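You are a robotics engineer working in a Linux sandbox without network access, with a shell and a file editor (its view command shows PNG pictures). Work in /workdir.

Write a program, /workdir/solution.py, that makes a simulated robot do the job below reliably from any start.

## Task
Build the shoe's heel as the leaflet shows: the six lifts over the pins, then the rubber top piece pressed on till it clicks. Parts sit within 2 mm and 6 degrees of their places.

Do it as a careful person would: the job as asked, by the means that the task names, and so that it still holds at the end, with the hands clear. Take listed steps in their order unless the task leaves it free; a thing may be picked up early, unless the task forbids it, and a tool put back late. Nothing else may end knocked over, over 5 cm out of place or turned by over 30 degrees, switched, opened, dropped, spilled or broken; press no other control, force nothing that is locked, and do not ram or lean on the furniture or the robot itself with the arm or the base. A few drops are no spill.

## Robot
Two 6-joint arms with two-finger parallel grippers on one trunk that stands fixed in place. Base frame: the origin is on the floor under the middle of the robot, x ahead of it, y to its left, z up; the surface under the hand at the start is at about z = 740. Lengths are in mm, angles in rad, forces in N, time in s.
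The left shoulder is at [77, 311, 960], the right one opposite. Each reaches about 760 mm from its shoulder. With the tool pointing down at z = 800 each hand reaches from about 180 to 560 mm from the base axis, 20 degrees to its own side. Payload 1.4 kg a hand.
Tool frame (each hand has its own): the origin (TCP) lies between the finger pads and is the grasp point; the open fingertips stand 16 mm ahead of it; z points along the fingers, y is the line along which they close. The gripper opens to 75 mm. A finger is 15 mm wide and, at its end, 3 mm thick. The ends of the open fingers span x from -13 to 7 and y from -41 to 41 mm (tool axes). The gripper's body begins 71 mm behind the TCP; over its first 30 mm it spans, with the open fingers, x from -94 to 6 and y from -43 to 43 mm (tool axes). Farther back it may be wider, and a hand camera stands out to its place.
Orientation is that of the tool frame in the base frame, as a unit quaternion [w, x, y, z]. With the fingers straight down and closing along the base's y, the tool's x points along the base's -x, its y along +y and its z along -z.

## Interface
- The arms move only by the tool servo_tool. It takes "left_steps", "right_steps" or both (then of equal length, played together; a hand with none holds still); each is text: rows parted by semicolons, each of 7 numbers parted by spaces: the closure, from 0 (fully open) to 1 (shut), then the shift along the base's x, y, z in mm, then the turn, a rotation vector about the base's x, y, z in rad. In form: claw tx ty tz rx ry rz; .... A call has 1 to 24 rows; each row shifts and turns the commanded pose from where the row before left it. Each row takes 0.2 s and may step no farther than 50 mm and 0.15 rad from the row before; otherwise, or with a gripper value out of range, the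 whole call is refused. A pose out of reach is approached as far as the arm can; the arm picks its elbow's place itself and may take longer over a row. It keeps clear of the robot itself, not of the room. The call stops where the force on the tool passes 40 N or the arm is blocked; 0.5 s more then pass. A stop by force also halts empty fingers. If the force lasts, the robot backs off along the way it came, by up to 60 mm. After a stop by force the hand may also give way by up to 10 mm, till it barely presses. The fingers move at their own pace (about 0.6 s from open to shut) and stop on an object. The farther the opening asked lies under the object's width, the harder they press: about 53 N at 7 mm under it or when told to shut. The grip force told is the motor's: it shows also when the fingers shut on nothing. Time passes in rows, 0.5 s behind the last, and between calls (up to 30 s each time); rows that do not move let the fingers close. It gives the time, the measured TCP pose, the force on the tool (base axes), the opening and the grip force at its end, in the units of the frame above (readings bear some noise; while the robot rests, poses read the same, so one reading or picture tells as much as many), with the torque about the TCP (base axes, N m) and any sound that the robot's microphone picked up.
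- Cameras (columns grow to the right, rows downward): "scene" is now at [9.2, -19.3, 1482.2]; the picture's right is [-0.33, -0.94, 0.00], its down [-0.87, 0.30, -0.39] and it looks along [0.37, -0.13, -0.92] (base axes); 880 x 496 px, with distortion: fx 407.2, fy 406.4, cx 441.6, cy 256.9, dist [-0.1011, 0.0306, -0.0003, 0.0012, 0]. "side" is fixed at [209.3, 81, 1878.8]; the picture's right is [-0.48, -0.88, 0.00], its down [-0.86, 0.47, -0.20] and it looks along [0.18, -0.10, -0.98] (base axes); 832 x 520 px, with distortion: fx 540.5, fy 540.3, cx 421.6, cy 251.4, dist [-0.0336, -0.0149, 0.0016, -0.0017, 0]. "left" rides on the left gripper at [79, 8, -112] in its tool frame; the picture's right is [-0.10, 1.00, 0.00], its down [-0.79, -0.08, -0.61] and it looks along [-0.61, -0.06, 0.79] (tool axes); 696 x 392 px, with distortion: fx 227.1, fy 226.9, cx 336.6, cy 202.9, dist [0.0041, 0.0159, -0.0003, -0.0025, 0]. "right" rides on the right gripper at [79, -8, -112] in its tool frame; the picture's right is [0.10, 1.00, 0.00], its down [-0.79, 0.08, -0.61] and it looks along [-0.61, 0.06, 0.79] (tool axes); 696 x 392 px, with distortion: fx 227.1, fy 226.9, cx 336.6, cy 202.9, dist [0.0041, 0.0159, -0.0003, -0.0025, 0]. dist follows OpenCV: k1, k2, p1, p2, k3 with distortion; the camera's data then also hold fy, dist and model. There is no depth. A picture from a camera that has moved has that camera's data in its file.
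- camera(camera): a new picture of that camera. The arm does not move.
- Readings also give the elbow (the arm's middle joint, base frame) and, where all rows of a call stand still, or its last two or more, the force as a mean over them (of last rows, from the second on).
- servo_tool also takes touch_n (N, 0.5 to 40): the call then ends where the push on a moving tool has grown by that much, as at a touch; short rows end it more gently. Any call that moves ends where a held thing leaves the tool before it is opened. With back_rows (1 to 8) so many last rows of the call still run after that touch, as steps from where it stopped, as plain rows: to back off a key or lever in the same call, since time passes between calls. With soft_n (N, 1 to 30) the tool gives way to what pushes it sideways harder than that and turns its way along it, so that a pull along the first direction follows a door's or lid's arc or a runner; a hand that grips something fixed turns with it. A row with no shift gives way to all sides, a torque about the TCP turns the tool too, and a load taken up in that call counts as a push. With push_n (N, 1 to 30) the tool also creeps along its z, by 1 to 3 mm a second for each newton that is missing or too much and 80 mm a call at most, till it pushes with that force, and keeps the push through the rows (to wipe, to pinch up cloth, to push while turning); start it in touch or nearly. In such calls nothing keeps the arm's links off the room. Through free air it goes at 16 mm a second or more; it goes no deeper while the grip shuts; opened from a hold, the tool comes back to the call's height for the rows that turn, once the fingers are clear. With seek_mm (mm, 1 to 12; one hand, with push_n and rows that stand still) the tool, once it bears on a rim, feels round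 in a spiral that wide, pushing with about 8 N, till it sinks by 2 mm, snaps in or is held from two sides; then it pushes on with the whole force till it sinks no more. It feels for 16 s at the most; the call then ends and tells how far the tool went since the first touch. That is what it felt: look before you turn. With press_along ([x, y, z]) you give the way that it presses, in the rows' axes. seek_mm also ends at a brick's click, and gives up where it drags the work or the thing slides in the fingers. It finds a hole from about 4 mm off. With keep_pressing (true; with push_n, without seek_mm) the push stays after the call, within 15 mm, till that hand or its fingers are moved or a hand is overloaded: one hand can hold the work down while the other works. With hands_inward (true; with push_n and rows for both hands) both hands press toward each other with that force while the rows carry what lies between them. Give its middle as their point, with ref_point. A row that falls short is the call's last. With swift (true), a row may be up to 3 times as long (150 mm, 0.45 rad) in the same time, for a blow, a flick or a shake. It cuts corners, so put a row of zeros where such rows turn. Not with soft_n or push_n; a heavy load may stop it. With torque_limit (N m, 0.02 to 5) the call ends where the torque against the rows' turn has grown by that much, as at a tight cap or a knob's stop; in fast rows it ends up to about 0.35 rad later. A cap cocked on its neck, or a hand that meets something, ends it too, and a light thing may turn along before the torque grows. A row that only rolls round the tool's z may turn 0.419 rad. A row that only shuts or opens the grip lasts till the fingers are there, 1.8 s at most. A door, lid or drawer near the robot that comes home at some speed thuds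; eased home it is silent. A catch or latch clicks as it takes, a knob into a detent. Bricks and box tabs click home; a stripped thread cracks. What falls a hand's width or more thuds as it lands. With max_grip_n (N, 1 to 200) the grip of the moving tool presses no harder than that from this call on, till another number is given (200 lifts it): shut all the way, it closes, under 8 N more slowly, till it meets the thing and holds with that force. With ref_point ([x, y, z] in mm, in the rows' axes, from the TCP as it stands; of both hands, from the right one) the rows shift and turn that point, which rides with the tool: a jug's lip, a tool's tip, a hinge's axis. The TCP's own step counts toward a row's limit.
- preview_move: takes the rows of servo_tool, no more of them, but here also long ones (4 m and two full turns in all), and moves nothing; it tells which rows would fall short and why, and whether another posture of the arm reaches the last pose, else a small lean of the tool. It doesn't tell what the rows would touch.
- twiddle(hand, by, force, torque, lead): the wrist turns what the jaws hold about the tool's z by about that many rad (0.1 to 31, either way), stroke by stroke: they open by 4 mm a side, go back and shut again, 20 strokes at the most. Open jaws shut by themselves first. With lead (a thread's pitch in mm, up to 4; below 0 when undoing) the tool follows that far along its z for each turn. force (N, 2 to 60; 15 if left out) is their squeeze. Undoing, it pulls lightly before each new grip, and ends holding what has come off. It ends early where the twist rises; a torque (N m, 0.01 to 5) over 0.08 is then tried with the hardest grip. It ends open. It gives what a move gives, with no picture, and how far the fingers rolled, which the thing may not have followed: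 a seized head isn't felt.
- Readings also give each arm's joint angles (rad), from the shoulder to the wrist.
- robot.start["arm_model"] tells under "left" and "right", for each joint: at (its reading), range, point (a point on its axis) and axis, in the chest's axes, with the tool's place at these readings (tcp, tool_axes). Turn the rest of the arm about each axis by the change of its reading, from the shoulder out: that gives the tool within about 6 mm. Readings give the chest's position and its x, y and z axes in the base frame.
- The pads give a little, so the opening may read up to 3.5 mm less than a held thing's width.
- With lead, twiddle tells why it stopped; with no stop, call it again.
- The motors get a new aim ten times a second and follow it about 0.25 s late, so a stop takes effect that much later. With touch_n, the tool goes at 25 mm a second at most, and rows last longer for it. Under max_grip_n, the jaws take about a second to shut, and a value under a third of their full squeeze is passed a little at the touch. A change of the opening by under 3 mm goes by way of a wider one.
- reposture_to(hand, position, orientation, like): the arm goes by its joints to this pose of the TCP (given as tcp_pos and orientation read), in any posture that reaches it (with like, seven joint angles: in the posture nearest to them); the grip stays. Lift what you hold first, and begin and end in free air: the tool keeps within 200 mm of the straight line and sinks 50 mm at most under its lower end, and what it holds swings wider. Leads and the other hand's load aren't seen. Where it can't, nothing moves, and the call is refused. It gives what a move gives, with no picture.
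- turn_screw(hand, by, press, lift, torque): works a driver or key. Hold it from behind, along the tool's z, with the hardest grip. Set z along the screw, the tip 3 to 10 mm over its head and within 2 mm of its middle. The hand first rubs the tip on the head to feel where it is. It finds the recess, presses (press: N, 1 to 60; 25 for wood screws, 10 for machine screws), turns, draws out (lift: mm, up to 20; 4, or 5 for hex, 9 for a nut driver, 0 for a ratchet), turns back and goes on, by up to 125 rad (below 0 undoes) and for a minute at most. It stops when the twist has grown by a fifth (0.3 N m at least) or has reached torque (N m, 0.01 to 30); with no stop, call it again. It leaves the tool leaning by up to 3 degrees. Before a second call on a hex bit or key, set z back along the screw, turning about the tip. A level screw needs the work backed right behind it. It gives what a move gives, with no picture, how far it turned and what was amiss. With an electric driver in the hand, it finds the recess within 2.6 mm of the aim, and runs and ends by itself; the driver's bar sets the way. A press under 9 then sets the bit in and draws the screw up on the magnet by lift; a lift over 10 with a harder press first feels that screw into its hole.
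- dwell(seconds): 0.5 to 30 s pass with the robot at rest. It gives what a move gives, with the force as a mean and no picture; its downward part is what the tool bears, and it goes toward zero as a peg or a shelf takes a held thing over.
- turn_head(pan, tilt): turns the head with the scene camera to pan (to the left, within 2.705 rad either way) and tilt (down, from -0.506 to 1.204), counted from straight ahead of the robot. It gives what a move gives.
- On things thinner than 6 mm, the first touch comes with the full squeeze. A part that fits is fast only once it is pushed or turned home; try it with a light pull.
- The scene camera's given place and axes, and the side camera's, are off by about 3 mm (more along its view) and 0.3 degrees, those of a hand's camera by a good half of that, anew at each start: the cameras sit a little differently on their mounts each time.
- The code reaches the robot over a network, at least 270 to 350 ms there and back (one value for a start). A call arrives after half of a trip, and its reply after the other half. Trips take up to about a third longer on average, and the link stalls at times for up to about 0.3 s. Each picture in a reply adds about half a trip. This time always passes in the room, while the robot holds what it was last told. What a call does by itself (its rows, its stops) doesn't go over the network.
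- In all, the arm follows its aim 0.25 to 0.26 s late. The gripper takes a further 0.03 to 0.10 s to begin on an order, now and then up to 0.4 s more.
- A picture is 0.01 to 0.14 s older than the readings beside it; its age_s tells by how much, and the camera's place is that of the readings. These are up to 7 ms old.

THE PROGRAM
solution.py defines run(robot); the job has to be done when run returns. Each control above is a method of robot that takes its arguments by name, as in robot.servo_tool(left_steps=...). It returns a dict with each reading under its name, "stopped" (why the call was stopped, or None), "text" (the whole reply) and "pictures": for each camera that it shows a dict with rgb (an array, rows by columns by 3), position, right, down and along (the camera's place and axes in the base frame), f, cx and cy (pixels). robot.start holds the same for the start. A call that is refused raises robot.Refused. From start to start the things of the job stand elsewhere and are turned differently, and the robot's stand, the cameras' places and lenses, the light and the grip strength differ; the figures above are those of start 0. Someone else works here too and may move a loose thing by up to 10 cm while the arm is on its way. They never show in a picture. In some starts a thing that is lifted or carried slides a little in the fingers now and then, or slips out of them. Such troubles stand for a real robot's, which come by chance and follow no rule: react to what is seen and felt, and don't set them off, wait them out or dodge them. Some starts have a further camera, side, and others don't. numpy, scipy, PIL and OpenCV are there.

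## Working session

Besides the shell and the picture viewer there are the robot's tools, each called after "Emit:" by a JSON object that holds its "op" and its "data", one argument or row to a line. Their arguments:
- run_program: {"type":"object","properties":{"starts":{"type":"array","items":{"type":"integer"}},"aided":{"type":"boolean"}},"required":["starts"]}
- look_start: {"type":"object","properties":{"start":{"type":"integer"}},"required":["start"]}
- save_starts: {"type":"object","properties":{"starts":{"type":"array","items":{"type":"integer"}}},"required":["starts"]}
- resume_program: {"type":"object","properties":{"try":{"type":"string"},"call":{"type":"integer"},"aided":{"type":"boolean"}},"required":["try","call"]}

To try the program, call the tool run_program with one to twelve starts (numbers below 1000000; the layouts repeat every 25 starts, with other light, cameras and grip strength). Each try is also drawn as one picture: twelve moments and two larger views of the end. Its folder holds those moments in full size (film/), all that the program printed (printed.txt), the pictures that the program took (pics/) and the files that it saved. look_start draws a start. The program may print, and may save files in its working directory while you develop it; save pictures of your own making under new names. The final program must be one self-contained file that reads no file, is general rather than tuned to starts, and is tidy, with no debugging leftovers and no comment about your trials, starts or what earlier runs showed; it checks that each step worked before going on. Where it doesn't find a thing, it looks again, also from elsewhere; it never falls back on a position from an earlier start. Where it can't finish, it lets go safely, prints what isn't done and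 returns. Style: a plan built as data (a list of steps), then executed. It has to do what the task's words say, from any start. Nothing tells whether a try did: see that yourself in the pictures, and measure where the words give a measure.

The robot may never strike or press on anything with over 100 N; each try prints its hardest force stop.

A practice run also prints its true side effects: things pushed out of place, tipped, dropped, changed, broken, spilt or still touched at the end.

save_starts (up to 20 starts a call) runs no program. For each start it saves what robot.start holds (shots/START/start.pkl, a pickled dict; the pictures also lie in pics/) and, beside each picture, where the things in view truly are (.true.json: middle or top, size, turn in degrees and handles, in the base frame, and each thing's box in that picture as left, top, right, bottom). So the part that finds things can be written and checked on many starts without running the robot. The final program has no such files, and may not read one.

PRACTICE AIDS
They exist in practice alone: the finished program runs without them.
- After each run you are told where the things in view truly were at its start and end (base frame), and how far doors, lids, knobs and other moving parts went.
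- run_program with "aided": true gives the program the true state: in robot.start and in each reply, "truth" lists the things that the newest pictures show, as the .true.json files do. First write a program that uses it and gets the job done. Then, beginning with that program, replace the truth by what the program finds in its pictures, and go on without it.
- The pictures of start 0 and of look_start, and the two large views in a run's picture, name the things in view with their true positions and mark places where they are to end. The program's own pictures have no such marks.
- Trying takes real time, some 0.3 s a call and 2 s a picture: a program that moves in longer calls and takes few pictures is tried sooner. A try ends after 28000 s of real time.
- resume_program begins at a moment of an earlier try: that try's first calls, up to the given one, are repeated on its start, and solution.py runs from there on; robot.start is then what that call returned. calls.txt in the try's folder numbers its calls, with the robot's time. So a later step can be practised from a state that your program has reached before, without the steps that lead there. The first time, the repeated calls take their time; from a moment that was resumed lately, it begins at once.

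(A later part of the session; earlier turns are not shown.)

```bash
cd /workdir; ls; wc -l solution.py; cp solution.py /tmp/sol_check.py; ls runs | tail -5
```

```text
__pycache__
build.sh
dev
pics
runs
shots
solution.py
src
start0
tmp
1119 solution.py
020_start769005
020_start81013
020_start880006
020_start92014
020_start991007
```

```bash
cd /workdir; sed -n 1,420p solution.py
```

```text
"""Build a stacked shoe heel: six lifts over two pins, then the rubber top piece.

The head camera finds the shoe and the parts. The hand cameras fit edge models of them, so that
every grasp and every alignment is measured from the hand itself. The right arm reaches the pins;
the left arm lays the parts of its side on the mat for it.

Poses are 4 x 4 matrices in the base frame, in mm. The shoe's frame lies on the heel seat midway
between the pins, a part's frame on its underside midway between its holes; x points to the toe.
"""
from collections import Counter, namedtuple
from itertools import product

import cv2
import numpy as np
from scipy.interpolate import CubicSpline
from scipy.ndimage import gaussian_filter1d
from scipy.spatial import ConvexHull
from scipy.spatial.transform import Rotation

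TABLE_Z = 740.0
BLOCK_Z = 758.0
SEAT_Z = 859.0
PIN_X = 12.0
PIN_HEIGHT = 40.0
LIFT_THICKNESS = 6.0


# ---------------------------------------------------------------- geometry

def pose_of(position=(0, 0, 0), roll=0.0, pitch=0.0, yaw=0.0):
    pose = np.eye(4)
    pose[:3, :3] = Rotation.from_euler("xyz", [roll, pitch, yaw], degrees=True).as_matrix()
    pose[:3, 3] = position
    return pose


def angles_of(pose):
    return Rotation.from_matrix(pose[:3, :3]).as_euler("xyz", degrees=True)


def inverse(pose):
    return np.linalg.inv(pose)


def transform(pose, points):
    return np.asarray(points, float) @ pose[:3, :3].T + pose[:3, 3]


def shifted(pose, shift):
    return pose_of(shift) @ pose


def nudged(pose, twist):
    """The pose moved by a shift and a rotation vector given in its own axes."""
    step = pose_of(twist[:3])
    step[:3, :3] = Rotation.from_rotvec(twist[3:]).as_matrix()
    return pose @ step


def twist_between(start, end):
    step = inverse(start) @ end
    return np.r_[step[:3, 3], Rotation.from_matrix(step[:3, :3]).as_rotvec()]


def gap_between(start, end):
    """How far two poses are apart, in mm and in degrees."""
    twist = twist_between(start, end)
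    return np.linalg.norm(twist[:3]), np.degrees(np.linalg.norm(twist[3:]))


def unit(vectors):
    return vectors / (np.linalg.norm(vectors, axis=-1, keepdims=True) + 1e-12)


def at_height(points, z):
    return np.c_[points[:, :2], np.full(len(points), z)]


# ---------------------------------------------------------------- pictures

class View:
    """A picture with its camera."""

    def __init__(self, picture):
        self.rgb = np.asarray(picture["rgb"], np.float32)
        self.eye = np.array(picture["position"], float)
        axes = np.array([picture["right"], picture["down"], picture["along"]])
        self.axes = Rotation.from_matrix(axes).as_matrix()
        self.focal = np.array([picture["f"], picture.get("fy", picture["f"])])
        self.centre = np.array([picture["cx"], picture["cy"]])
        self.lens = np.array(picture.get("dist", np.zeros(5)), float)
        self.cache = {}

    def project(self, points):
        local = (points - self.eye) @ self.axes.T
        depth = np.maximum(local[..., 2], 1.0)
        x, y = local[..., 0] / depth, local[..., 1] / depth
        k1, k2, p1, p2, k3 = self.lens
        r = x * x + y * y
        gain = 1 + r * (k1 + r * (k2 + r * k3))
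        bent = np.stack([x * gain + 2 * p1 * x * y + p2 * (r + 2 * x * x),
                         y * gain + p1 * (r + 2 * y * y) + 2 * p2 * x * y], -1)
        return bent * self.focal + self.centre

    def ray(self, pixel):
        matrix = np.array([[self.focal[0], 0, self.centre[0]], [0, self.focal[1], self.centre[1]], [0, 0, 1]])
        flat = cv2.undistortPoints(np.array(pixel, float).reshape(1, 1, 2), matrix, self.lens).ravel()
        return unit(np.r_[flat, 1] @ self.axes)

    def shows(self, pixels, border=4):
        size = np.array(self.rgb.shape[1::-1])
        return ((pixels > border) & (pixels < size - 1 - border)).all(-1)

    def sample(self, pixels):
        grid = pixels.astype(np.float32).reshape(len(pixels), -1, 2)
        colours = cv2.remap(self.rgb, grid, None, cv2.INTER_CUBIC, borderMode=cv2.BORDER_REPLICATE)
        return np.maximum(colours, 0).reshape(*pixels.shape[:-1], 3)

    def tint(self, colours):
        """Red, blue and brightness on a log scale, against the green mat in the same picture."""
        if "mat" not in self.cache:
            pixels = self.rgb[::3, ::3].reshape(-1, 3)
            greenness = np.log(pixels[:, 1] + 8) - np.log(pixels[:, [0, 2]] + 8).mean(1)
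            green = (greenness > 0.1) & (pixels[:, 1] > pixels.max(1) * 0.97) & (pixels[:, 1] > 45)
            self.cache["mat"] = np.median(pixels[green] if green.sum() > 100 else pixels, 0)
        level = np.log(colours + 8) - np.log(self.cache["mat"] + 8)
        return np.stack([level[..., 0] - level[..., 1], level[..., 2] - level[..., 1], level.mean(-1)], -1)

    def edge_map(self, direction):
        """How clearly each pixel lies on an edge whose normal has this one of twelve directions."""
        if "slopes" not in self.cache:
            smooth = cv2.GaussianBlur(self.rgb, (0, 0), 1.0)
            self.cache["slopes"] = np.gradient(smooth, axis=1), np.gradient(smooth, axis=0)
        if direction not in self.cache:
            dx, dy = self.cache["slopes"]
            c, s = np.cos(direction * np.pi / 12), np.sin(direction * np.pi / 12)
            across = np.linalg.norm(dx * np.float32(c) + dy * np.float32(s), axis=2)
            along = np.linalg.norm(dy * np.float32(c) - dx * np.float32(s), axis=2)
            clear = np.maximum(across - 1.5 * along, 0)
            self.cache[direction] = np.pad(clear / (clear + 6), SEARCH_LIMIT)
        return self.cache[direction]

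    def covered(self, pixels, bodies, margin):
        """Which pixels lie on, or within the margin of, any of these convex bodies."""
        hit = np.zeros(pixels.shape[:-1], bool)
        for body in bodies:
            sides = ConvexHull(self.project(body)).equations
            hit |= (pixels @ sides[:, :2].T + sides[:, 2]).max(-1) < margin
        return hit


# ---------------------------------------------------------------- models

def edge_set(points, tangents, weights, contrast=(0, 0, 0)):
    """Rows of point, tangent, weight and, where it is known, the change of colour going outwards."""
    columns = (points, tangents, np.reshape(weights, (-1, 1)), unit(np.array(contrast, float)))
    return np.hstack([np.broadcast_to(column, (len(points), np.shape(column)[-1])) for column in columns])


def colour_of(tint):
    """The usual colour of something with this tint."""
    red, blue, brightness = tint
    return np.array([93, 120, 93]) * np.exp(np.array([red, 0, blue]) + brightness - (red + blue) / 3)


class Part:
    """A D-shaped slab. The layer counts from the heel seat; each is a little smaller than the last."""

    FRONT = 29.0
    HOLE_RADIUS = 2.9

    def __init__(self, name, layer, tint, thickness=LIFT_THICKNESS, pierced=True):
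        self.name, self.layer, self.tint = name, layer, np.array(tint)
        self.thickness, self.pierced = thickness, pierced
        self.width = 58.0 - 2.4 * layer
        self.length = 60.0 - 1.7 * layer
        self.back = self.FRONT - self.length
        self.seat = LIFT_THICKNESS * layer
        self.depth = PIN_HEIGHT - self.seat
        self.bias = 0.4 if pierced else 1.0  # how far toward the toe it is aimed
        radius = self.width / 2
        hub = self.back + radius
        arc = np.linspace(np.pi / 2, 3 * np.pi / 2, 49)
        side = hub + (self.FRONT - hub) * np.linspace(0.08, 0.9, 10)
        front = radius * np.linspace(-0.92, 0.92, 30)
        self.rim = at_height(np.vstack([np.c_[hub + radius * np.cos(arc), radius * np.sin(arc)],
                                        np.c_[side, np.full(10, -radius)], np.c_[np.full(30, self.FRONT), front],
                                        np.c_[side, np.full(10, radius)]]), 0)
        self.outward = at_height(np.vstack([np.c_[np.cos(arc), np.sin(arc)], np.tile([0, -1], (10, 1)),
                                            np.tile([1, 0], (30, 1)), np.tile([0, 1], (10, 1))]), 0)
        self.run = np.cross([0, 0, 1], self.outward)
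        outline = np.vstack([self.rim[:49:4], [[self.FRONT, -radius, 0], [self.FRONT, radius, 0]]])
        self.body = np.vstack([outline, at_height(outline, thickness)])
        self.face = np.array([[x, y, thickness] for x in (-6, 0, 6, 18) for y in (-12, -8, 8, 12)])
        border = at_height(self.rim - 4 * self.outward, thickness)
        self.border = border[self.distance(border) < -3.9]
        self.middle = np.array([(self.FRONT + self.back) / 2, 0, thickness])

    def distance(self, points):
        """How far points in the part's frame lie outside its outline, seen from above."""
        x, y, radius = points[..., 0], points[..., 1], self.width / 2
        return np.maximum(np.hypot(np.minimum(x - self.back - radius, 0), y) - radius, x - self.FRONT)

    def resembles(self, tint):
        return 1 / (1 + (tint_distance(tint, self.tint) / 0.35) ** 4)

    def edges(self, view, pose):
        """The edges that this view shows, in the part's frame."""
        eye = transform(inverse(pose), view.eye)
        facing = ((eye - self.rim) * self.outward).sum(1) / np.linalg.norm(eye)
        apparent = facing * self.thickness * view.focal[0] / np.linalg.norm(eye)
        sets = [edge_set(self.rim + [0, 0, self.thickness], self.run, np.where(facing <= 0, 1, 0.15 * (apparent > 4))),
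                edge_set(self.rim, self.run, facing > 0)]
        if self.pierced:
            angles = np.arange(12) * np.pi / 6
            ring = np.c_[np.cos(angles), np.sin(angles), np.zeros(12)]
            sets += [edge_set(self.HOLE_RADIUS * ring + [x, 0, self.thickness], np.cross([0, 0, 1], ring), 0.7)
                     for x in (-PIN_X, PIN_X)]
        return np.vstack(sets)


class Shoe:
    """The upturned shoe on its base plate, with the parts that are on it so far."""

    # The sole's rim from the left of the shank round the heel to the right of the shank.
    SOLE = np.array([
        [120, 40.69, 36.04], [100, 38.38, 29.45], [80, 35.77, 18.25], [60, 33.68, 7.13], [45, 32.59, 1.43],
        [30, 31.71, 0], [15, 31.07, 0], [0, 29.49, 0], [-11.13, 26.87, 0], [-21.03, 21.03, 0],
        [-28.35, 11.74, 0], [-30.91, 0, 0], [-28.35, -11.74, 0], [-21.03, -21.03, 0], [-11.13, -26.87, 0],
        [0, -29.52, 0], [15, -30.3, 0], [30, -29.15, 0], [45, -27.72, 1.43], [60, -25.94, 7.13],
        [80, -26.76, 18.25], [100, -30.24, 29.45], [120, -37.69, 36.04]])
    SOLE_THICKNESS = 3.6
    SOLE_TINT = (0.55, -0.25, 0.5)
    PLATE_X, PLATE_Y, PLATE_Z, PLATE_ROUNDING = (-38.95, 221.05), 65.0, (-113.9, -105.2), 2.8

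    def __init__(self):
        self.stack = []
        length = np.r_[0, np.cumsum(np.linalg.norm(np.diff(self.SOLE, axis=0), axis=1))]
        curve = CubicSpline(length, self.SOLE)
        steps = np.linspace(0, length[-1], 180)
        self.rim, self.run = curve(steps), unit(curve(steps, 1))
        upper = np.vstack([self.SOLE, [[190, 48, 40], [190, -48, 40]]])
        self.body = np.vstack([upper, upper * [1, 0.9, 1] - [0, 0, 50], [[0, 25, -105], [0, -25, -105]]])

    def edges(self, view, pose):
        """The edges that this view shows, in the shoe's frame."""
        eye = transform(inverse(pose), view.eye)
        stack = [transform(pose, part.body + [0, 0, part.seat]) for part in self.stack]
        sole, plate = self.sole_edges(eye), self.plate_edges(eye)
        for edges, blockers in ((sole, stack), (plate, stack + [transform(pose, self.body)])):
            edges[view.covered(view.project(transform(pose, edges[:, :3])), blockers, 2.0), 6] = 0
        return np.vstack([sole, plate, *self.stack_edges(eye)])

    def sole_edges(self, eye):
        facing = (unit(eye - self.rim) * np.cross(self.run, [0, 0, 1])).sum(1)
        seam = abs(self.rim[:, 1]) < 7
        upper = np.where((facing <= 0) | (abs(self.rim[:, 1]) < 4), 1.0, 0.3 * (facing > 0.4) * ~seam)
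        darker = -colour_of(self.SOLE_TINT)
        return np.vstack([edge_set(self.rim, self.run, upper, darker),
                          edge_set(self.rim - [0, 0, self.SOLE_THICKNESS], self.run, (facing > 0) & ~seam, darker)])

    def plate_edges(self, eye):
        radius = self.PLATE_ROUNDING
        near, far, half = self.PLATE_X[0] + radius, self.PLATE_X[1] - radius, self.PLATE_Y - radius
        corners = np.array([[near, half, 0], [near, -half, 0], [far, -half, 0], [far, half, 0]])
        sets = []
        for start, end in zip(corners, np.roll(corners, -1, 0)):
            run = unit(end - start)
            outward = np.cross(run, [0, 0, 1])
            height = self.PLATE_Z[0] + radius if (eye - start) @ outward > 0 else self.PLATE_Z[1] - radius
            axis = start + np.outer(np.linspace(0.04, 0.96, 36), end - start) + [0, 0, height]
            sideways = unit(np.cross(run, eye - axis))
            sets.append(edge_set(axis + radius * sideways * np.sign(sideways @ outward)[:, None], run, 1.0))
        return np.vstack(sets)

    def stack_edges(self, eye):
        below = self.SOLE_TINT
        for part in self.stack:
            points = at_height(part.rim, part.seat)
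            facing = (unit(eye - points) * part.outward).sum(1)
            yield edge_set(points, part.run, 0.6 * (facing > 0.15), colour_of(below) - colour_of(part.tint))
            below = part.tint


class OpenFingers:
    """The outline of the open fingers as their own hand's camera sees it, in the tool's frame."""

    def edges(self, view, pose):
        along = np.linspace(0.06, 1, 16)[:, None]
        sets = [edge_set(np.array([[8.2, 38.2, 11.3], [8.2, 39.8, 11.3]]), [0, 1, 0], 1.0)]
        for tip, root, bow in np.array([[[-8.0, 37.5, 11.3], [-35.9, 37.5, -30], [-1.2, 0, 0]],
                                        [[8.2, 40.1, 11.3], [8.2, 50.45, -30], [0, -2.2, 0]]]):
            sets.append(edge_set(tip + along * (root - tip) + 4 * along * (1 - along) * bow, unit(root - tip), 1.0))
        finger = np.vstack(sets)
        return np.vstack([finger, finger * [1, -1, 1, 1, -1, 1, 1, 1, 1, 1]])


# ---------------------------------------------------------------- fitting models to pictures

SEARCH_LIMIT = 80
GAMMA = 2.0
Fit = namedtuple("Fit", "pose support")  # the support, 0 to 1, is how well the picture bears the pose out
NO_FIT = Fit(np.eye(4), 0.0)


def visible_edges(view, model, pose, blockers):
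    """The model's edges that can be seen, with their pixels and their outward normals there."""
    edges = model.edges(view, pose)
    edges = edges[edges[:, 6] > 0]
    pixels = view.project(transform(pose, edges[:, :3]))
    along = unit(view.project(transform(pose, edges[:, :3] + 0.2 * edges[:, 3:6])) - pixels)
    keep = view.shows(pixels) & ~view.covered(pixels, blockers, 3.0)
    return edges[keep], pixels[keep], along[keep, ::-1] * [-1, 1]


def nearest_edges(view, pixels, normals, contrasts, reach):
    """Offset along each normal to a strong edge of the right kind close by, and that edge's strength."""
    step = 0.25
    offsets = np.arange(-reach - 2, reach + 2 + step / 2, step)
    along = normals[:, ::-1] * [-1, 1]
    grid = (pixels[:, None, None] + offsets[None, :, None, None] * normals[:, None, None]
            + np.array([-1, 0, 1])[None, None, :, None] * along[:, None, None])
    profiles = view.sample(grid).mean(2) + 4
    level = profiles.mean(1, keepdims=True)
    light = level * (profiles / level) ** GAMMA / GAMMA
    change = gaussian_filter1d(light, 0.6 / step, axis=1, order=1) / step
    slope = np.where(contrasts.any(1)[:, None], np.maximum((change * contrasts[:, None]).sum(2), 0),
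                     np.linalg.norm(change, axis=2))
    peak = (slope >= np.roll(slope, 1, 1)) & (slope > np.roll(slope, -1, 1)) & (abs(offsets) <= reach)
    merit = peak * np.sqrt(slope) * np.exp(-(offsets / reach) ** 2)
    best = np.clip(merit.argmax(1), 1, len(offsets) - 2)
    before, top, after = (slope[np.arange(len(best)), best + i] for i in (-1, 0, 1))
    fine = np.clip(0.5 * (before - after) / np.minimum(before - 2 * top + after, -1e-6), -1, 1)
    return offsets[best] + step * fine, top * peak.any(1)


def refine(view, model, guess, spread, blockers=(), reaches=(4, 3, 2, 1.5, 1.5)):
    """Fit the model's pose to the picture's edges. The spread (mm, degrees) tells how sure the guess is."""
    stiffness = 0.5 / np.r_[spread[:3], np.radians(spread[3:])]
    pose, support = guess, 0.0
    for reach in reaches:
        edges, pixels, normals = visible_edges(view, model, pose, blockers)
        if len(edges) < 20:
            return Fit(pose, 0.0)
        points, weights = edges[:, :3], edges[:, 6]
        offsets, strength = nearest_edges(view, pixels, normals, edges[:, 7:], reach)
        pull = np.stack([((view.project(transform(pose, points + 0.1 * axis)) - pixels) * normals).sum(1) / 0.1
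                         for axis in np.eye(3)], 1)
        jacobian = np.c_[pull, np.cross(points, pull)]
        trust = strength ** 2 / (strength ** 2 + 25)
        drift, twist = twist_between(guess, pose), np.zeros(6)
        for scale in np.array([0.8, 0.5, 0.3, 0.2, 0.2]) * reach:
            weight = weights * trust / (1 + ((offsets - jacobian @ twist) / scale) ** 2)
            normal = jacobian.T @ (jacobian * weight[:, None]) + np.diag(stiffness ** 2)
            twist = np.linalg.solve(normal, jacobian.T @ (weight * offsets) - stiffness ** 2 * drift)
        pose = nudged(pose, twist)
        support = np.average(trust * np.exp(-((offsets - jacobian @ twist) / 0.6) ** 2), weights=weights)
    return Fit(pose, support)


def matches(view, model, guesses, reach, spread, blockers, keep):
    """Slide each guess over the picture by up to reach pixels, and refine those that match best."""
    found = []
    for guess in guesses:
        edges, pixels, normals = visible_edges(view, model, guess, blockers)
        if len(pixels) < 20:
            continue
        directions = np.round(np.arctan2(normals[:, 1], normals[:, 0]) * 12 / np.pi).astype(int) % 12
        size = 2 * reach + 1
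        score = np.zeros((size, size), np.float32)
        corners = np.round(pixels).astype(int) + SEARCH_LIMIT - reach
        for (x, y), direction, weight in zip(corners, directions, edges[:, 6] / edges[:, 6].sum()):
            score += np.float32(weight) * view.edge_map(direction)[y:y + size, x:x + size]
        _, value, _, spot = cv2.minMaxLoc(score)
        found.append((value, guess, np.array(spot) - reach))
    for _, guess, slide in sorted(found, key=lambda match: -match[0])[:keep]:
        origin = guess[:3, 3]
        slid = view.eye + view.ray(view.project(origin) + slide) * np.linalg.norm(origin - view.eye)
        yield refine(view, model, shifted(guess, slid - origin), spread, blockers)


def best_of(fits):
    return max(fits, key=lambda fit: fit.support, default=NO_FIT)


def search(view, model, guesses, reach, spread, blockers=(), keep=4):
    return best_of(matches(view, model, guesses, reach, spread, blockers, keep))


def variations(view, pose, depths, turns, rolls=(0,), pitches=(0,), pivot=(0, 0, 0)):
    """The pose moved along the line of sight and turned about its own axes through the pivot."""
    sight, centred, back = unit(pose[:3, 3] - view.eye), pose @ pose_of(pivot), pose_of(-np.array(pivot))
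    return [shifted(centred, depth * sight) @ pose_of(roll=roll, pitch=pitch, yaw=turn) @ back
            for depth in depths for turn in turns for roll in rolls for pitch in pitches]


def tint_distance(tints, tint):
    return np.linalg.norm((tints - tint) * [1, 1, 0.35], axis=-1)


def face_tint(view, part, pose):
    return view.tint(np.median(view.sample(view.project(transform(pose, part.face))), 0))


def search_part(view, part, guesses, reach, spread, blockers, keep=8):
    """Like search, but a fit counts only as far as its whole face is seen to have the part's colour."""
    def weighed(fit):
        face = face_tint(view, part, fit.pose)
        border = view.project(transform(fit.pose, part.border))
        seen = view.shows(border) & ~view.covered(border, blockers, 0.0)
        even = np.mean(seen / (1 + (tint_distance(view.tint(view.sample(border)), face) / 0.22) ** 4))
        return Fit(fit.pose, fit.support * even ** 2 * part.resembles(face))

    return best_of(map(weighed, matches(view, part, guesses, reach, spread, blockers, keep)))


def survey_shoe(view, shoe):
    """Find the shoe in a picture from above."""
    guesses = [pose_of((x, y, SEAT_Z), yaw=yaw)
               for x in (440, 540) for y in (-150, 0, 150) for yaw in range(-42, 43, 6)]
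```

```bash
cd /workdir; sed -n 420,780p solution.py
```

```text
               for x in (440, 540) for y in (-150, 0, 150) for yaw in range(-42, 43, 6)]
    rough = search(view, shoe, guesses, 60, (30, 30, 30, 0.5, 0.5, 10))
    sight = rough.pose[:3, 3] - view.eye
    level = pose_of(view.eye + sight * (SEAT_Z - view.eye[2]) / sight[2], yaw=angles_of(rough.pose)[2])
    return search(view, shoe, variations(view, level, (0,), range(-6, 7, 2)), 6, (30, 30, 2, 0.3, 0.3, 10))


class Chart:
    """A picture as seen from straight above, true to scale for what lies at one level."""

    CELL = 2.0

    def __init__(self, view, level):
        x, y = np.meshgrid(np.arange(100, 730, self.CELL), np.arange(-600, 600, self.CELL), indexing="ij")
        self.places = np.stack([x, y, np.full_like(x, level + LIFT_THICKNESS)], -1)
        self.pixels = view.project(self.places)
        self.shown = view.shows(self.pixels)
        self.tints = view.tint(view.sample(self.pixels)).astype(np.float32)

    def likeness(self, tint, slack, window=np.s_[:, :]):
        likeness = 1 / (1 + (tint_distance(self.tints[window], tint) / slack) ** 4)
        return np.where(self.shown[window], likeness, 0.5).astype(np.float32)

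    def mat_share(self, spot, inner, outer):
        """How much of a ring round the spot is bare mat."""
        distance = np.linalg.norm(self.places[..., :2] - spot[:2], axis=-1)
        return self.likeness(0, 0.35, (inner <= distance) & (distance < outer)).mean()

    def stencil(self, part, yaw):
        """Weights that take the mean over a ring round the part, and over its holes, from that over its face."""
        steps = self.CELL * np.arange(-25, 26)
        cells = np.stack([*np.meshgrid(steps, steps, indexing="ij"), np.zeros((51, 51))], -1)
        cells = transform(pose_of(part.middle, yaw=-yaw), cells)
        outside = part.distance(cells)
        face, ring = np.clip(-outside / 3, 0, 1), np.clip(outside / 3, 0, 1) * (outside < 10)
        holes = np.exp(-((abs(cells[..., 0]) - PIN_X) ** 2 + cells[..., 1] ** 2) / part.HOLE_RADIUS ** 2)
        share = 0.22 * part.pierced
        return (face / face.sum() - (1 - share) * ring / ring.sum() - share * holes / holes.sum()).astype(np.float32)

    def find(self, part, trust):
        """Patches of about the part's colour first; then each, in its own colour, against the outline."""
        stencils = {yaw: self.stencil(part, yaw) for yaw in range(-180, 180, 5)}
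        spots = cv2.filter2D(self.likeness(part.tint, 0.17), -1, np.mean(list(stencils.values()), 0))
        spots = np.pad((spots * (trust > 0))[32:-32, 32:-32], 32)
        fits = []
        for _ in range(6):
            _, value, _, (column, row) = cv2.minMaxLoc(spots)
            if value < 0.15:
                break
            cv2.circle(spots, (column, row), 20, 0, -1)
            tint = np.median(self.tints[row - 6:row + 7, column - 6:column + 7], (0, 1))
            likeness = self.likeness(tint, 0.095, np.s_[row - 32:row + 33, column - 32:column + 33])
            for yaw, stencil in stencils.items():
                _, value, _, (right, down) = cv2.minMaxLoc(cv2.matchTemplate(likeness, stencil, cv2.TM_CCORR))
                pose = pose_of(self.places[row + down - 7, column + right - 7], yaw=yaw) @ pose_of(-part.middle)
                fits.append(Fit(pose, value * part.resembles(tint) * trust[row, column]))
        return best_of(fits)


# The parts in the leaflet's order, each with its tint.
BROWN = Part("brown lift", 0, (0.52, -0.05, -0.39))
CREAM = Part("cream lift", 1, (0.26, 0.00, 0.71))
RED = Part("red lift", 2, (1.13, 0.05, -0.17))
BLUE = Part("blue lift", 3, (-0.12, 0.57, -0.01))
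GREEN = Part("green lift", 4, (-0.09, -0.14, -0.21))
ORANGE = Part("orange lift", 5, (0.75, -0.56, 0.12))
RUBBER = Part("rubber top piece", 6, (0.23, 0.14, -0.68), thickness=8.5, pierced=False)
PARTS = (BROWN, CREAM, RED, BLUE, GREEN, ORANGE, RUBBER)


# ---------------------------------------------------------------- the arms

FULL_OPENING = 75.0
FINGERTIP = np.array([7.0, 0.0, 16.0])
HAND_DOWN = np.diag([-1.0, 1.0, -1.0, 1.0])


def leaning(lean, yaw=0.0, position=(0, 0, 0)):
    """A tool pose: fingers down, then leaning forward, then turned about the vertical."""
    return pose_of(position, pitch=-lean, yaw=yaw) @ HAND_DOWN


class Kinematics:
    """Tells whether an arm reaches a pose with room to spare in every joint."""

    JOINTS = [0, 1, 3, 4, 5, 6]

    def __init__(self, model, chest):
        self.rest = np.array(model["at"])[self.JOINTS]
        self.limits = np.array(model["range"])[self.JOINTS] + [0.15, -0.15]
        self.limits[2, 0] = 0.8
        self.points = np.array(model["point"])[self.JOINTS] + chest
        self.axes = unit(np.array(model["axis"])[self.JOINTS])
        self.tool = pose_of(np.array(model["tcp"]) + chest)
        self.tool[:3, :3] = Rotation.from_matrix(np.array(model["tool_axes"]).T).as_matrix()

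    def reaches(self, target):
        joints = np.clip(self.rest, *self.limits.T)
        for _ in range(40):
            chain, axes, points = np.eye(4), [], []
            turns = Rotation.from_rotvec(self.axes * (joints - self.rest)[:, None]).as_matrix()
            for axis, point, turn in zip(self.axes, self.points, turns):
                axes.append(chain[:3, :3] @ axis)
                points.append(transform(chain, point))
                chain = chain @ np.block([[turn, (point - turn @ point)[:, None]], [np.zeros(3), 1]])
            tool = chain @ self.tool
            error = motion_between(tool, target) * [1, 1, 1, 200, 200, 200]
            if np.linalg.norm(error) < 1:
                return True
            jacobian = np.c_[np.cross(axes, tool[:3, 3] - points), 200 * np.array(axes)].T
            step = np.linalg.solve(jacobian.T @ jacobian + 25 * np.eye(6), jacobian.T @ error)
            joints = np.clip(joints + step / max(1, abs(step).max() / 0.4), *self.limits.T)
        return False


def motion_between(start, end):
    """The shift and the rotation vector, in the base's axes, that lead from one pose to another."""
    turn = Rotation.from_matrix(end[:3, :3] @ start[:3, :3].T).as_rotvec()
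    return np.r_[end[:3, 3] - start[:3, 3], turn]


def moved(pose, motion):
    result = shifted(pose, motion[:3])
    result[:3, :3] = Rotation.from_rotvec(motion[3:]).as_matrix() @ pose[:3, :3]
    return result


def circling(poses, radii):
    """The poses, each shifted sideways by its radius, a quarter turn further round than the last."""
    return [shifted(pose, radius * np.array([np.cos(index * np.pi / 2), np.sin(index * np.pi / 2), 0]))
            for index, (pose, radius) in enumerate(zip(poses, radii))]


class Setback(Exception):
    """Something did not go as planned."""


class Arm:
    """One arm with its gripper and camera. Its aim is the commanded pose, which the tool trails."""

    def __init__(self, robot, side):
        self.robot, self.side = robot, side
        self.reading = robot.start
        self.aim = self.tool
        self.closure = 0.0
        self.camera_error = np.zeros(3)
        self.hold = None
        self.clicked = False
        outward = 1 if side == "left" else -1
        self.parked = leaning(0, 0, (260, 460 * outward, 1020))
        self.lookout = leaning(0, -30 * outward, (400, 200 * outward, 960))
        self.reaches = Kinematics(robot.start["arm_model"][side], robot.start["chest position"]).reaches

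    @property
    def tool(self):
        w, x, y, z = self.reading[self.side + "_orientation"]
        pose = pose_of(self.reading[self.side + "_tcp_pos"])
        pose[:3, :3] = Rotation.from_quat([x, y, z, w]).as_matrix()
        return pose

    @property
    def opening(self):
        return self.reading[self.side + "_gripper_width"]

    @property
    def is_parked(self):
        return gap_between(self.aim, self.parked)[0] < 20

    def play(self, poses, **options):
        """Move the aim through these poses, one a row."""
        for first in range(0, len(poses), 24):
            rows = []
            for pose in poses[first:first + 24]:
                rows.append(" ".join(f"{value:.5f}" for value in (self.closure, *motion_between(self.aim, pose))))
                self.aim = pose
            self.reading = self.robot.servo_tool(**{self.side + "_steps": "; ".join(rows)}, **options)
            self.clicked |= any(sound in (self.reading.get("heard") or "") for sound in ("snap", "click"))
            if self.reading["stopped"]:
                self.aim = self.tool
                raise Setback(f"the {self.side} arm stopped: {self.reading['stopped']}")

    def path(self, targets, pace):
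        """Poses along straight lines from the aim through the targets, slowing down at the end."""
        poses = [self.aim]
        for target in targets:
            start, whole = poses[-1], motion_between(poses[-1], target)
            count = int(max(np.linalg.norm(whole[:3]) / pace, np.linalg.norm(whole[3:]) / 0.1)) + 1
            poses += [moved(start, whole * (index + 1) / count) for index in range(count)]
        return poses[1:-1] + [moved(poses[-1], 0.3 * motion_between(poses[-1], poses[-2])), poses[-1]]

    def go(self, *targets, pace=25.0):
        """Move through free air."""
        self.play(self.path(targets, pace))
        if np.linalg.norm(motion_between(self.aim, self.tool)[:3]) > 12:
            self.aim = self.tool

    def settle(self, target, tries=4):
        """Bring the tool itself to the target. A closing spiral works the joints' friction out."""
        for _ in range(tries):
            self.play(self.path([target], 10.0) + circling([target] * 11, np.linspace(3.5, 0, 11)))
            miss = motion_between(target, self.tool)
            if np.linalg.norm(miss[:3]) > 15:
                raise Setback(f"something is in the {self.side} hand's way")
            self.aim = moved(self.aim, 0.8 * miss)
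            if np.linalg.norm(miss[:3] * [1, 1, 0.7]) < 1.0:
                break

    def sway(self, target, radius):
        """Move the aim to a target close by, going once round it."""
        self.play(circling([target] * 5, [radius] * 4 + [0]))

    def lower(self, depth):
        """Sink until something bears the tool, by this depth at the most. Tells whether anything does."""
        lag = self.tool[2, 3] - self.aim[2, 3]
        for _ in range(int(depth / 4)):
            self.play([shifted(self.aim, (0, 0, -2)), shifted(self.aim, (0, 0, -4))])
            if self.tool[2, 3] - self.aim[2, 3] > lag + 5:
                return True
        return False

    def set_opening(self, opening):
        self.closure = float(np.clip(1 - opening / FULL_OPENING, 0, 1))
        self.play([self.aim] * 3)

    def look(self):
        view = View(self.robot.camera(camera=self.side)["pictures"][self.side])
        view.eye += self.tool[:3, :3] @ self.camera_error
        return view

    def calibrate(self):
        """Find from the open fingers how the camera sits on its mount."""
        view = self.look()
        fit = search(view, OpenFingers(), variations(view, self.tool, (-3, 0, 3), (0,)), 8, (3, 3, 3, 0.1, 0.1, 0.1))
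        if fit.support > 0.4:
            self.camera_error -= twist_between(self.tool, fit.pose)[:3]

    def gripper(self):
        """The two fingers and the gripper's body as convex bodies."""
        half = self.opening / 2
        finger = np.array([[9, half - 1.5, 17], [-5, half - 1.5, 17], [9, half + 4, 17], [-50, half - 1.5, -55],
                           [9, half - 1.5, -72], [9, half + 27, -52], [9, half + 27, -72], [-90, half, -72]])
        body = np.array([[x, y, z] for x in (-94, 9) for y in (-66, 66) for z in (-100, -66)])
        return [transform(self.tool, points) for points in (finger, finger * [1, -1, 1], body)]


# ---------------------------------------------------------------- the job

HEAD_POSES = ((0.0, 0.98), (0.0, 1.2), (0.5, 0.98), (-0.5, 0.98))
RELAY_SPOTS = [np.array([350, y, TABLE_Z]) for y in (0, -40, 40, -80, 80, -120, 120, -160)]

# What the hand keeps clear of: the robot's platform; the shoe's heel, its forepart, its post and its plate.
PLATFORM_BOX = ((-300, -400, 0), (190, 400, 920))
SHOE_BOXES = (((-32, -33, -60), (225, 33, 45)), ((80, -48, -60), (225, 48, 45)),
              ((-10, -12, -105), (200, 12, 0)), ((-39, -65, -120), (221, 65, -105)))
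HAND_POINTS = np.array([[x, side * y, z] for side in (-1, 1) for z, y, xs in (
    (16, 41, (-13, 7)), (-8, 45, (-25, 7)), (-32, 52, (-38, 7)), (-55, 63, (-50, 7)),
    (-64, 45, (-97, -60, -30, 7)), (-64, 15, (-97,)), (-105, 45, (-94, 7)), (-105, 15, (-94, 95))) for x in xs])

PADS = (10.5, 0, 3)  # where the pads press, in the part's frame
HOVER = (0, 0, 50)   # from where a hand looks before it goes down
ROOM = 14            # the clearance that a grasp should have
RELAY_COST = 100     # what the way by the mat counts against a cramped grasp
CLEARLY = 0.55       # the support at which the head looks no further
MAX_SETBACKS = 7     # for each part


def grip_on(part, lean, turn=0):
    """The tool's pose in the frame of a part that it holds by the rim: turned by 0, by the straight sides."""
    centre = (part.middle[0] if turn % 180 else PADS[0], 0, part.thickness - LIFT_THICKNESS)
    return pose_of(centre, yaw=turn) @ leaning(lean, 0, (-5.5, 0, 0)) @ pose_of(-FINGERTIP)


def box_distance(points, low, high):
    """How far each point lies outside a box; negative inside it."""
    beyond = np.maximum(low - points, points - high)
    return np.linalg.norm(np.maximum(beyond, 0), axis=-1) + np.minimum(beyond.max(-1), 0)


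class Job:
    """The steps of the job, and what is known about the bench."""

    def __init__(self, robot):
        self.robot = robot
        self.left, self.right = Arm(robot, "left"), Arm(robot, "right")
        self.shoe = Shoe()
        self.shoe_pose = None     # as seen from the head
        self.heel = None          # the same frame, as last seen from the right hand
        self.heel_seen = False
        self.lean = None          # the right hand's lean at the pins
        self.bench = None         # the latest chart of the bench
        self.loose = {}           # the other loose parts' poses
        self.tried_in_vain = []   # poses at which the present part was expected, but not found
        self.failed_grasps = []   # tool poses at which it could not be gripped

    # Looking round

    def prepare(self, _):
        """Open the hands, take them out of the head's view and check their cameras."""
        for arm in (self.right, self.left):
            arm.set_opening(FULL_OPENING)
            arm.go(arm.parked, pace=40)
            arm.calibrate()

    def fixed_views(self):
        for pan, tilt in HEAD_POSES:
            self.robot.turn_head(pan=pan, tilt=tilt)
            yield View(self.robot.camera(camera="scene")["pictures"]["scene"])
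        if "side" in self.robot.start["pictures"]:
            yield View(self.robot.camera(camera="side")["pictures"]["side"])

    def all_views(self):
        yield from self.fixed_views()
        for arm in (self.right, self.left):
            self.travel(arm, arm.lookout)
            view = arm.look()
            self.park(arm)
            yield view

    def find_shoe(self, _):
        """Find the shoe, or see that it stands where it stood."""
        for view in self.fixed_views():
            fit = survey_shoe(view, self.shoe)
            if fit.support > 0.5:
                break
        else:
            raise Setback("the shoe is not to be seen")
        if self.shoe_pose is not None and np.less(gap_between(self.shoe_pose, fit.pose), (10, 3)).all():
            return
        self.shoe_pose, self.heel, self.heel_seen = fit.pose, fit.pose, False
        for self.lean in range(20, 48, 4):
            if all(self.right.reaches(fit.pose @ pose_of((15, 0, z)) @ grip_on(BROWN, self.lean)) for z in (0, 75)):
                break

    def locate(self, part):
        """Find this part, looking from one place after another until it is clearly seen."""
        fits = []
        self.loose.pop(part, None)
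        for view in self.all_views():
            fits.append(self.on_bench(view, part))
            if fits[-1].support < CLEARLY:
                fits.append(self.on_shoe(view, part))
            if best_of(fits).support >= CLEARLY:
                break
        if best_of(fits).support < 0.2:
            raise Setback(f"the {part.name} is not to be seen")
        return best_of(fits).pose

    def trust(self, chart):
        """Less for each time that a hand went to a place in vain."""
        return 0.7 ** sum(np.linalg.norm(chart.places - pose[:3, 3], axis=-1) < 45 for pose in self.tried_in_vain)

    def on_bench(self, view, part):
        """Look for the part on the boards and the mat, and note where the other loose parts are."""
        self.bench = Chart(view, BLOCK_Z)
        in_view = ~view.covered(self.bench.pixels, [transform(self.shoe_pose, self.shoe.body)], 0.0)
        others = {other: self.bench.find(other, in_view) for other in PARTS[part.layer + 1:]}
        self.loose.update({other: fit.pose for other, fit in others.items() if fit.support >= CLEARLY})
        trust = in_view * self.trust(self.bench)
        fit = self.bench.find(part, trust)
        if fit.support and self.bench.mat_share(fit.pose[:3, 3], 42, 55) > 0.8:
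            return Chart(view, TABLE_Z).find(part, trust)
```

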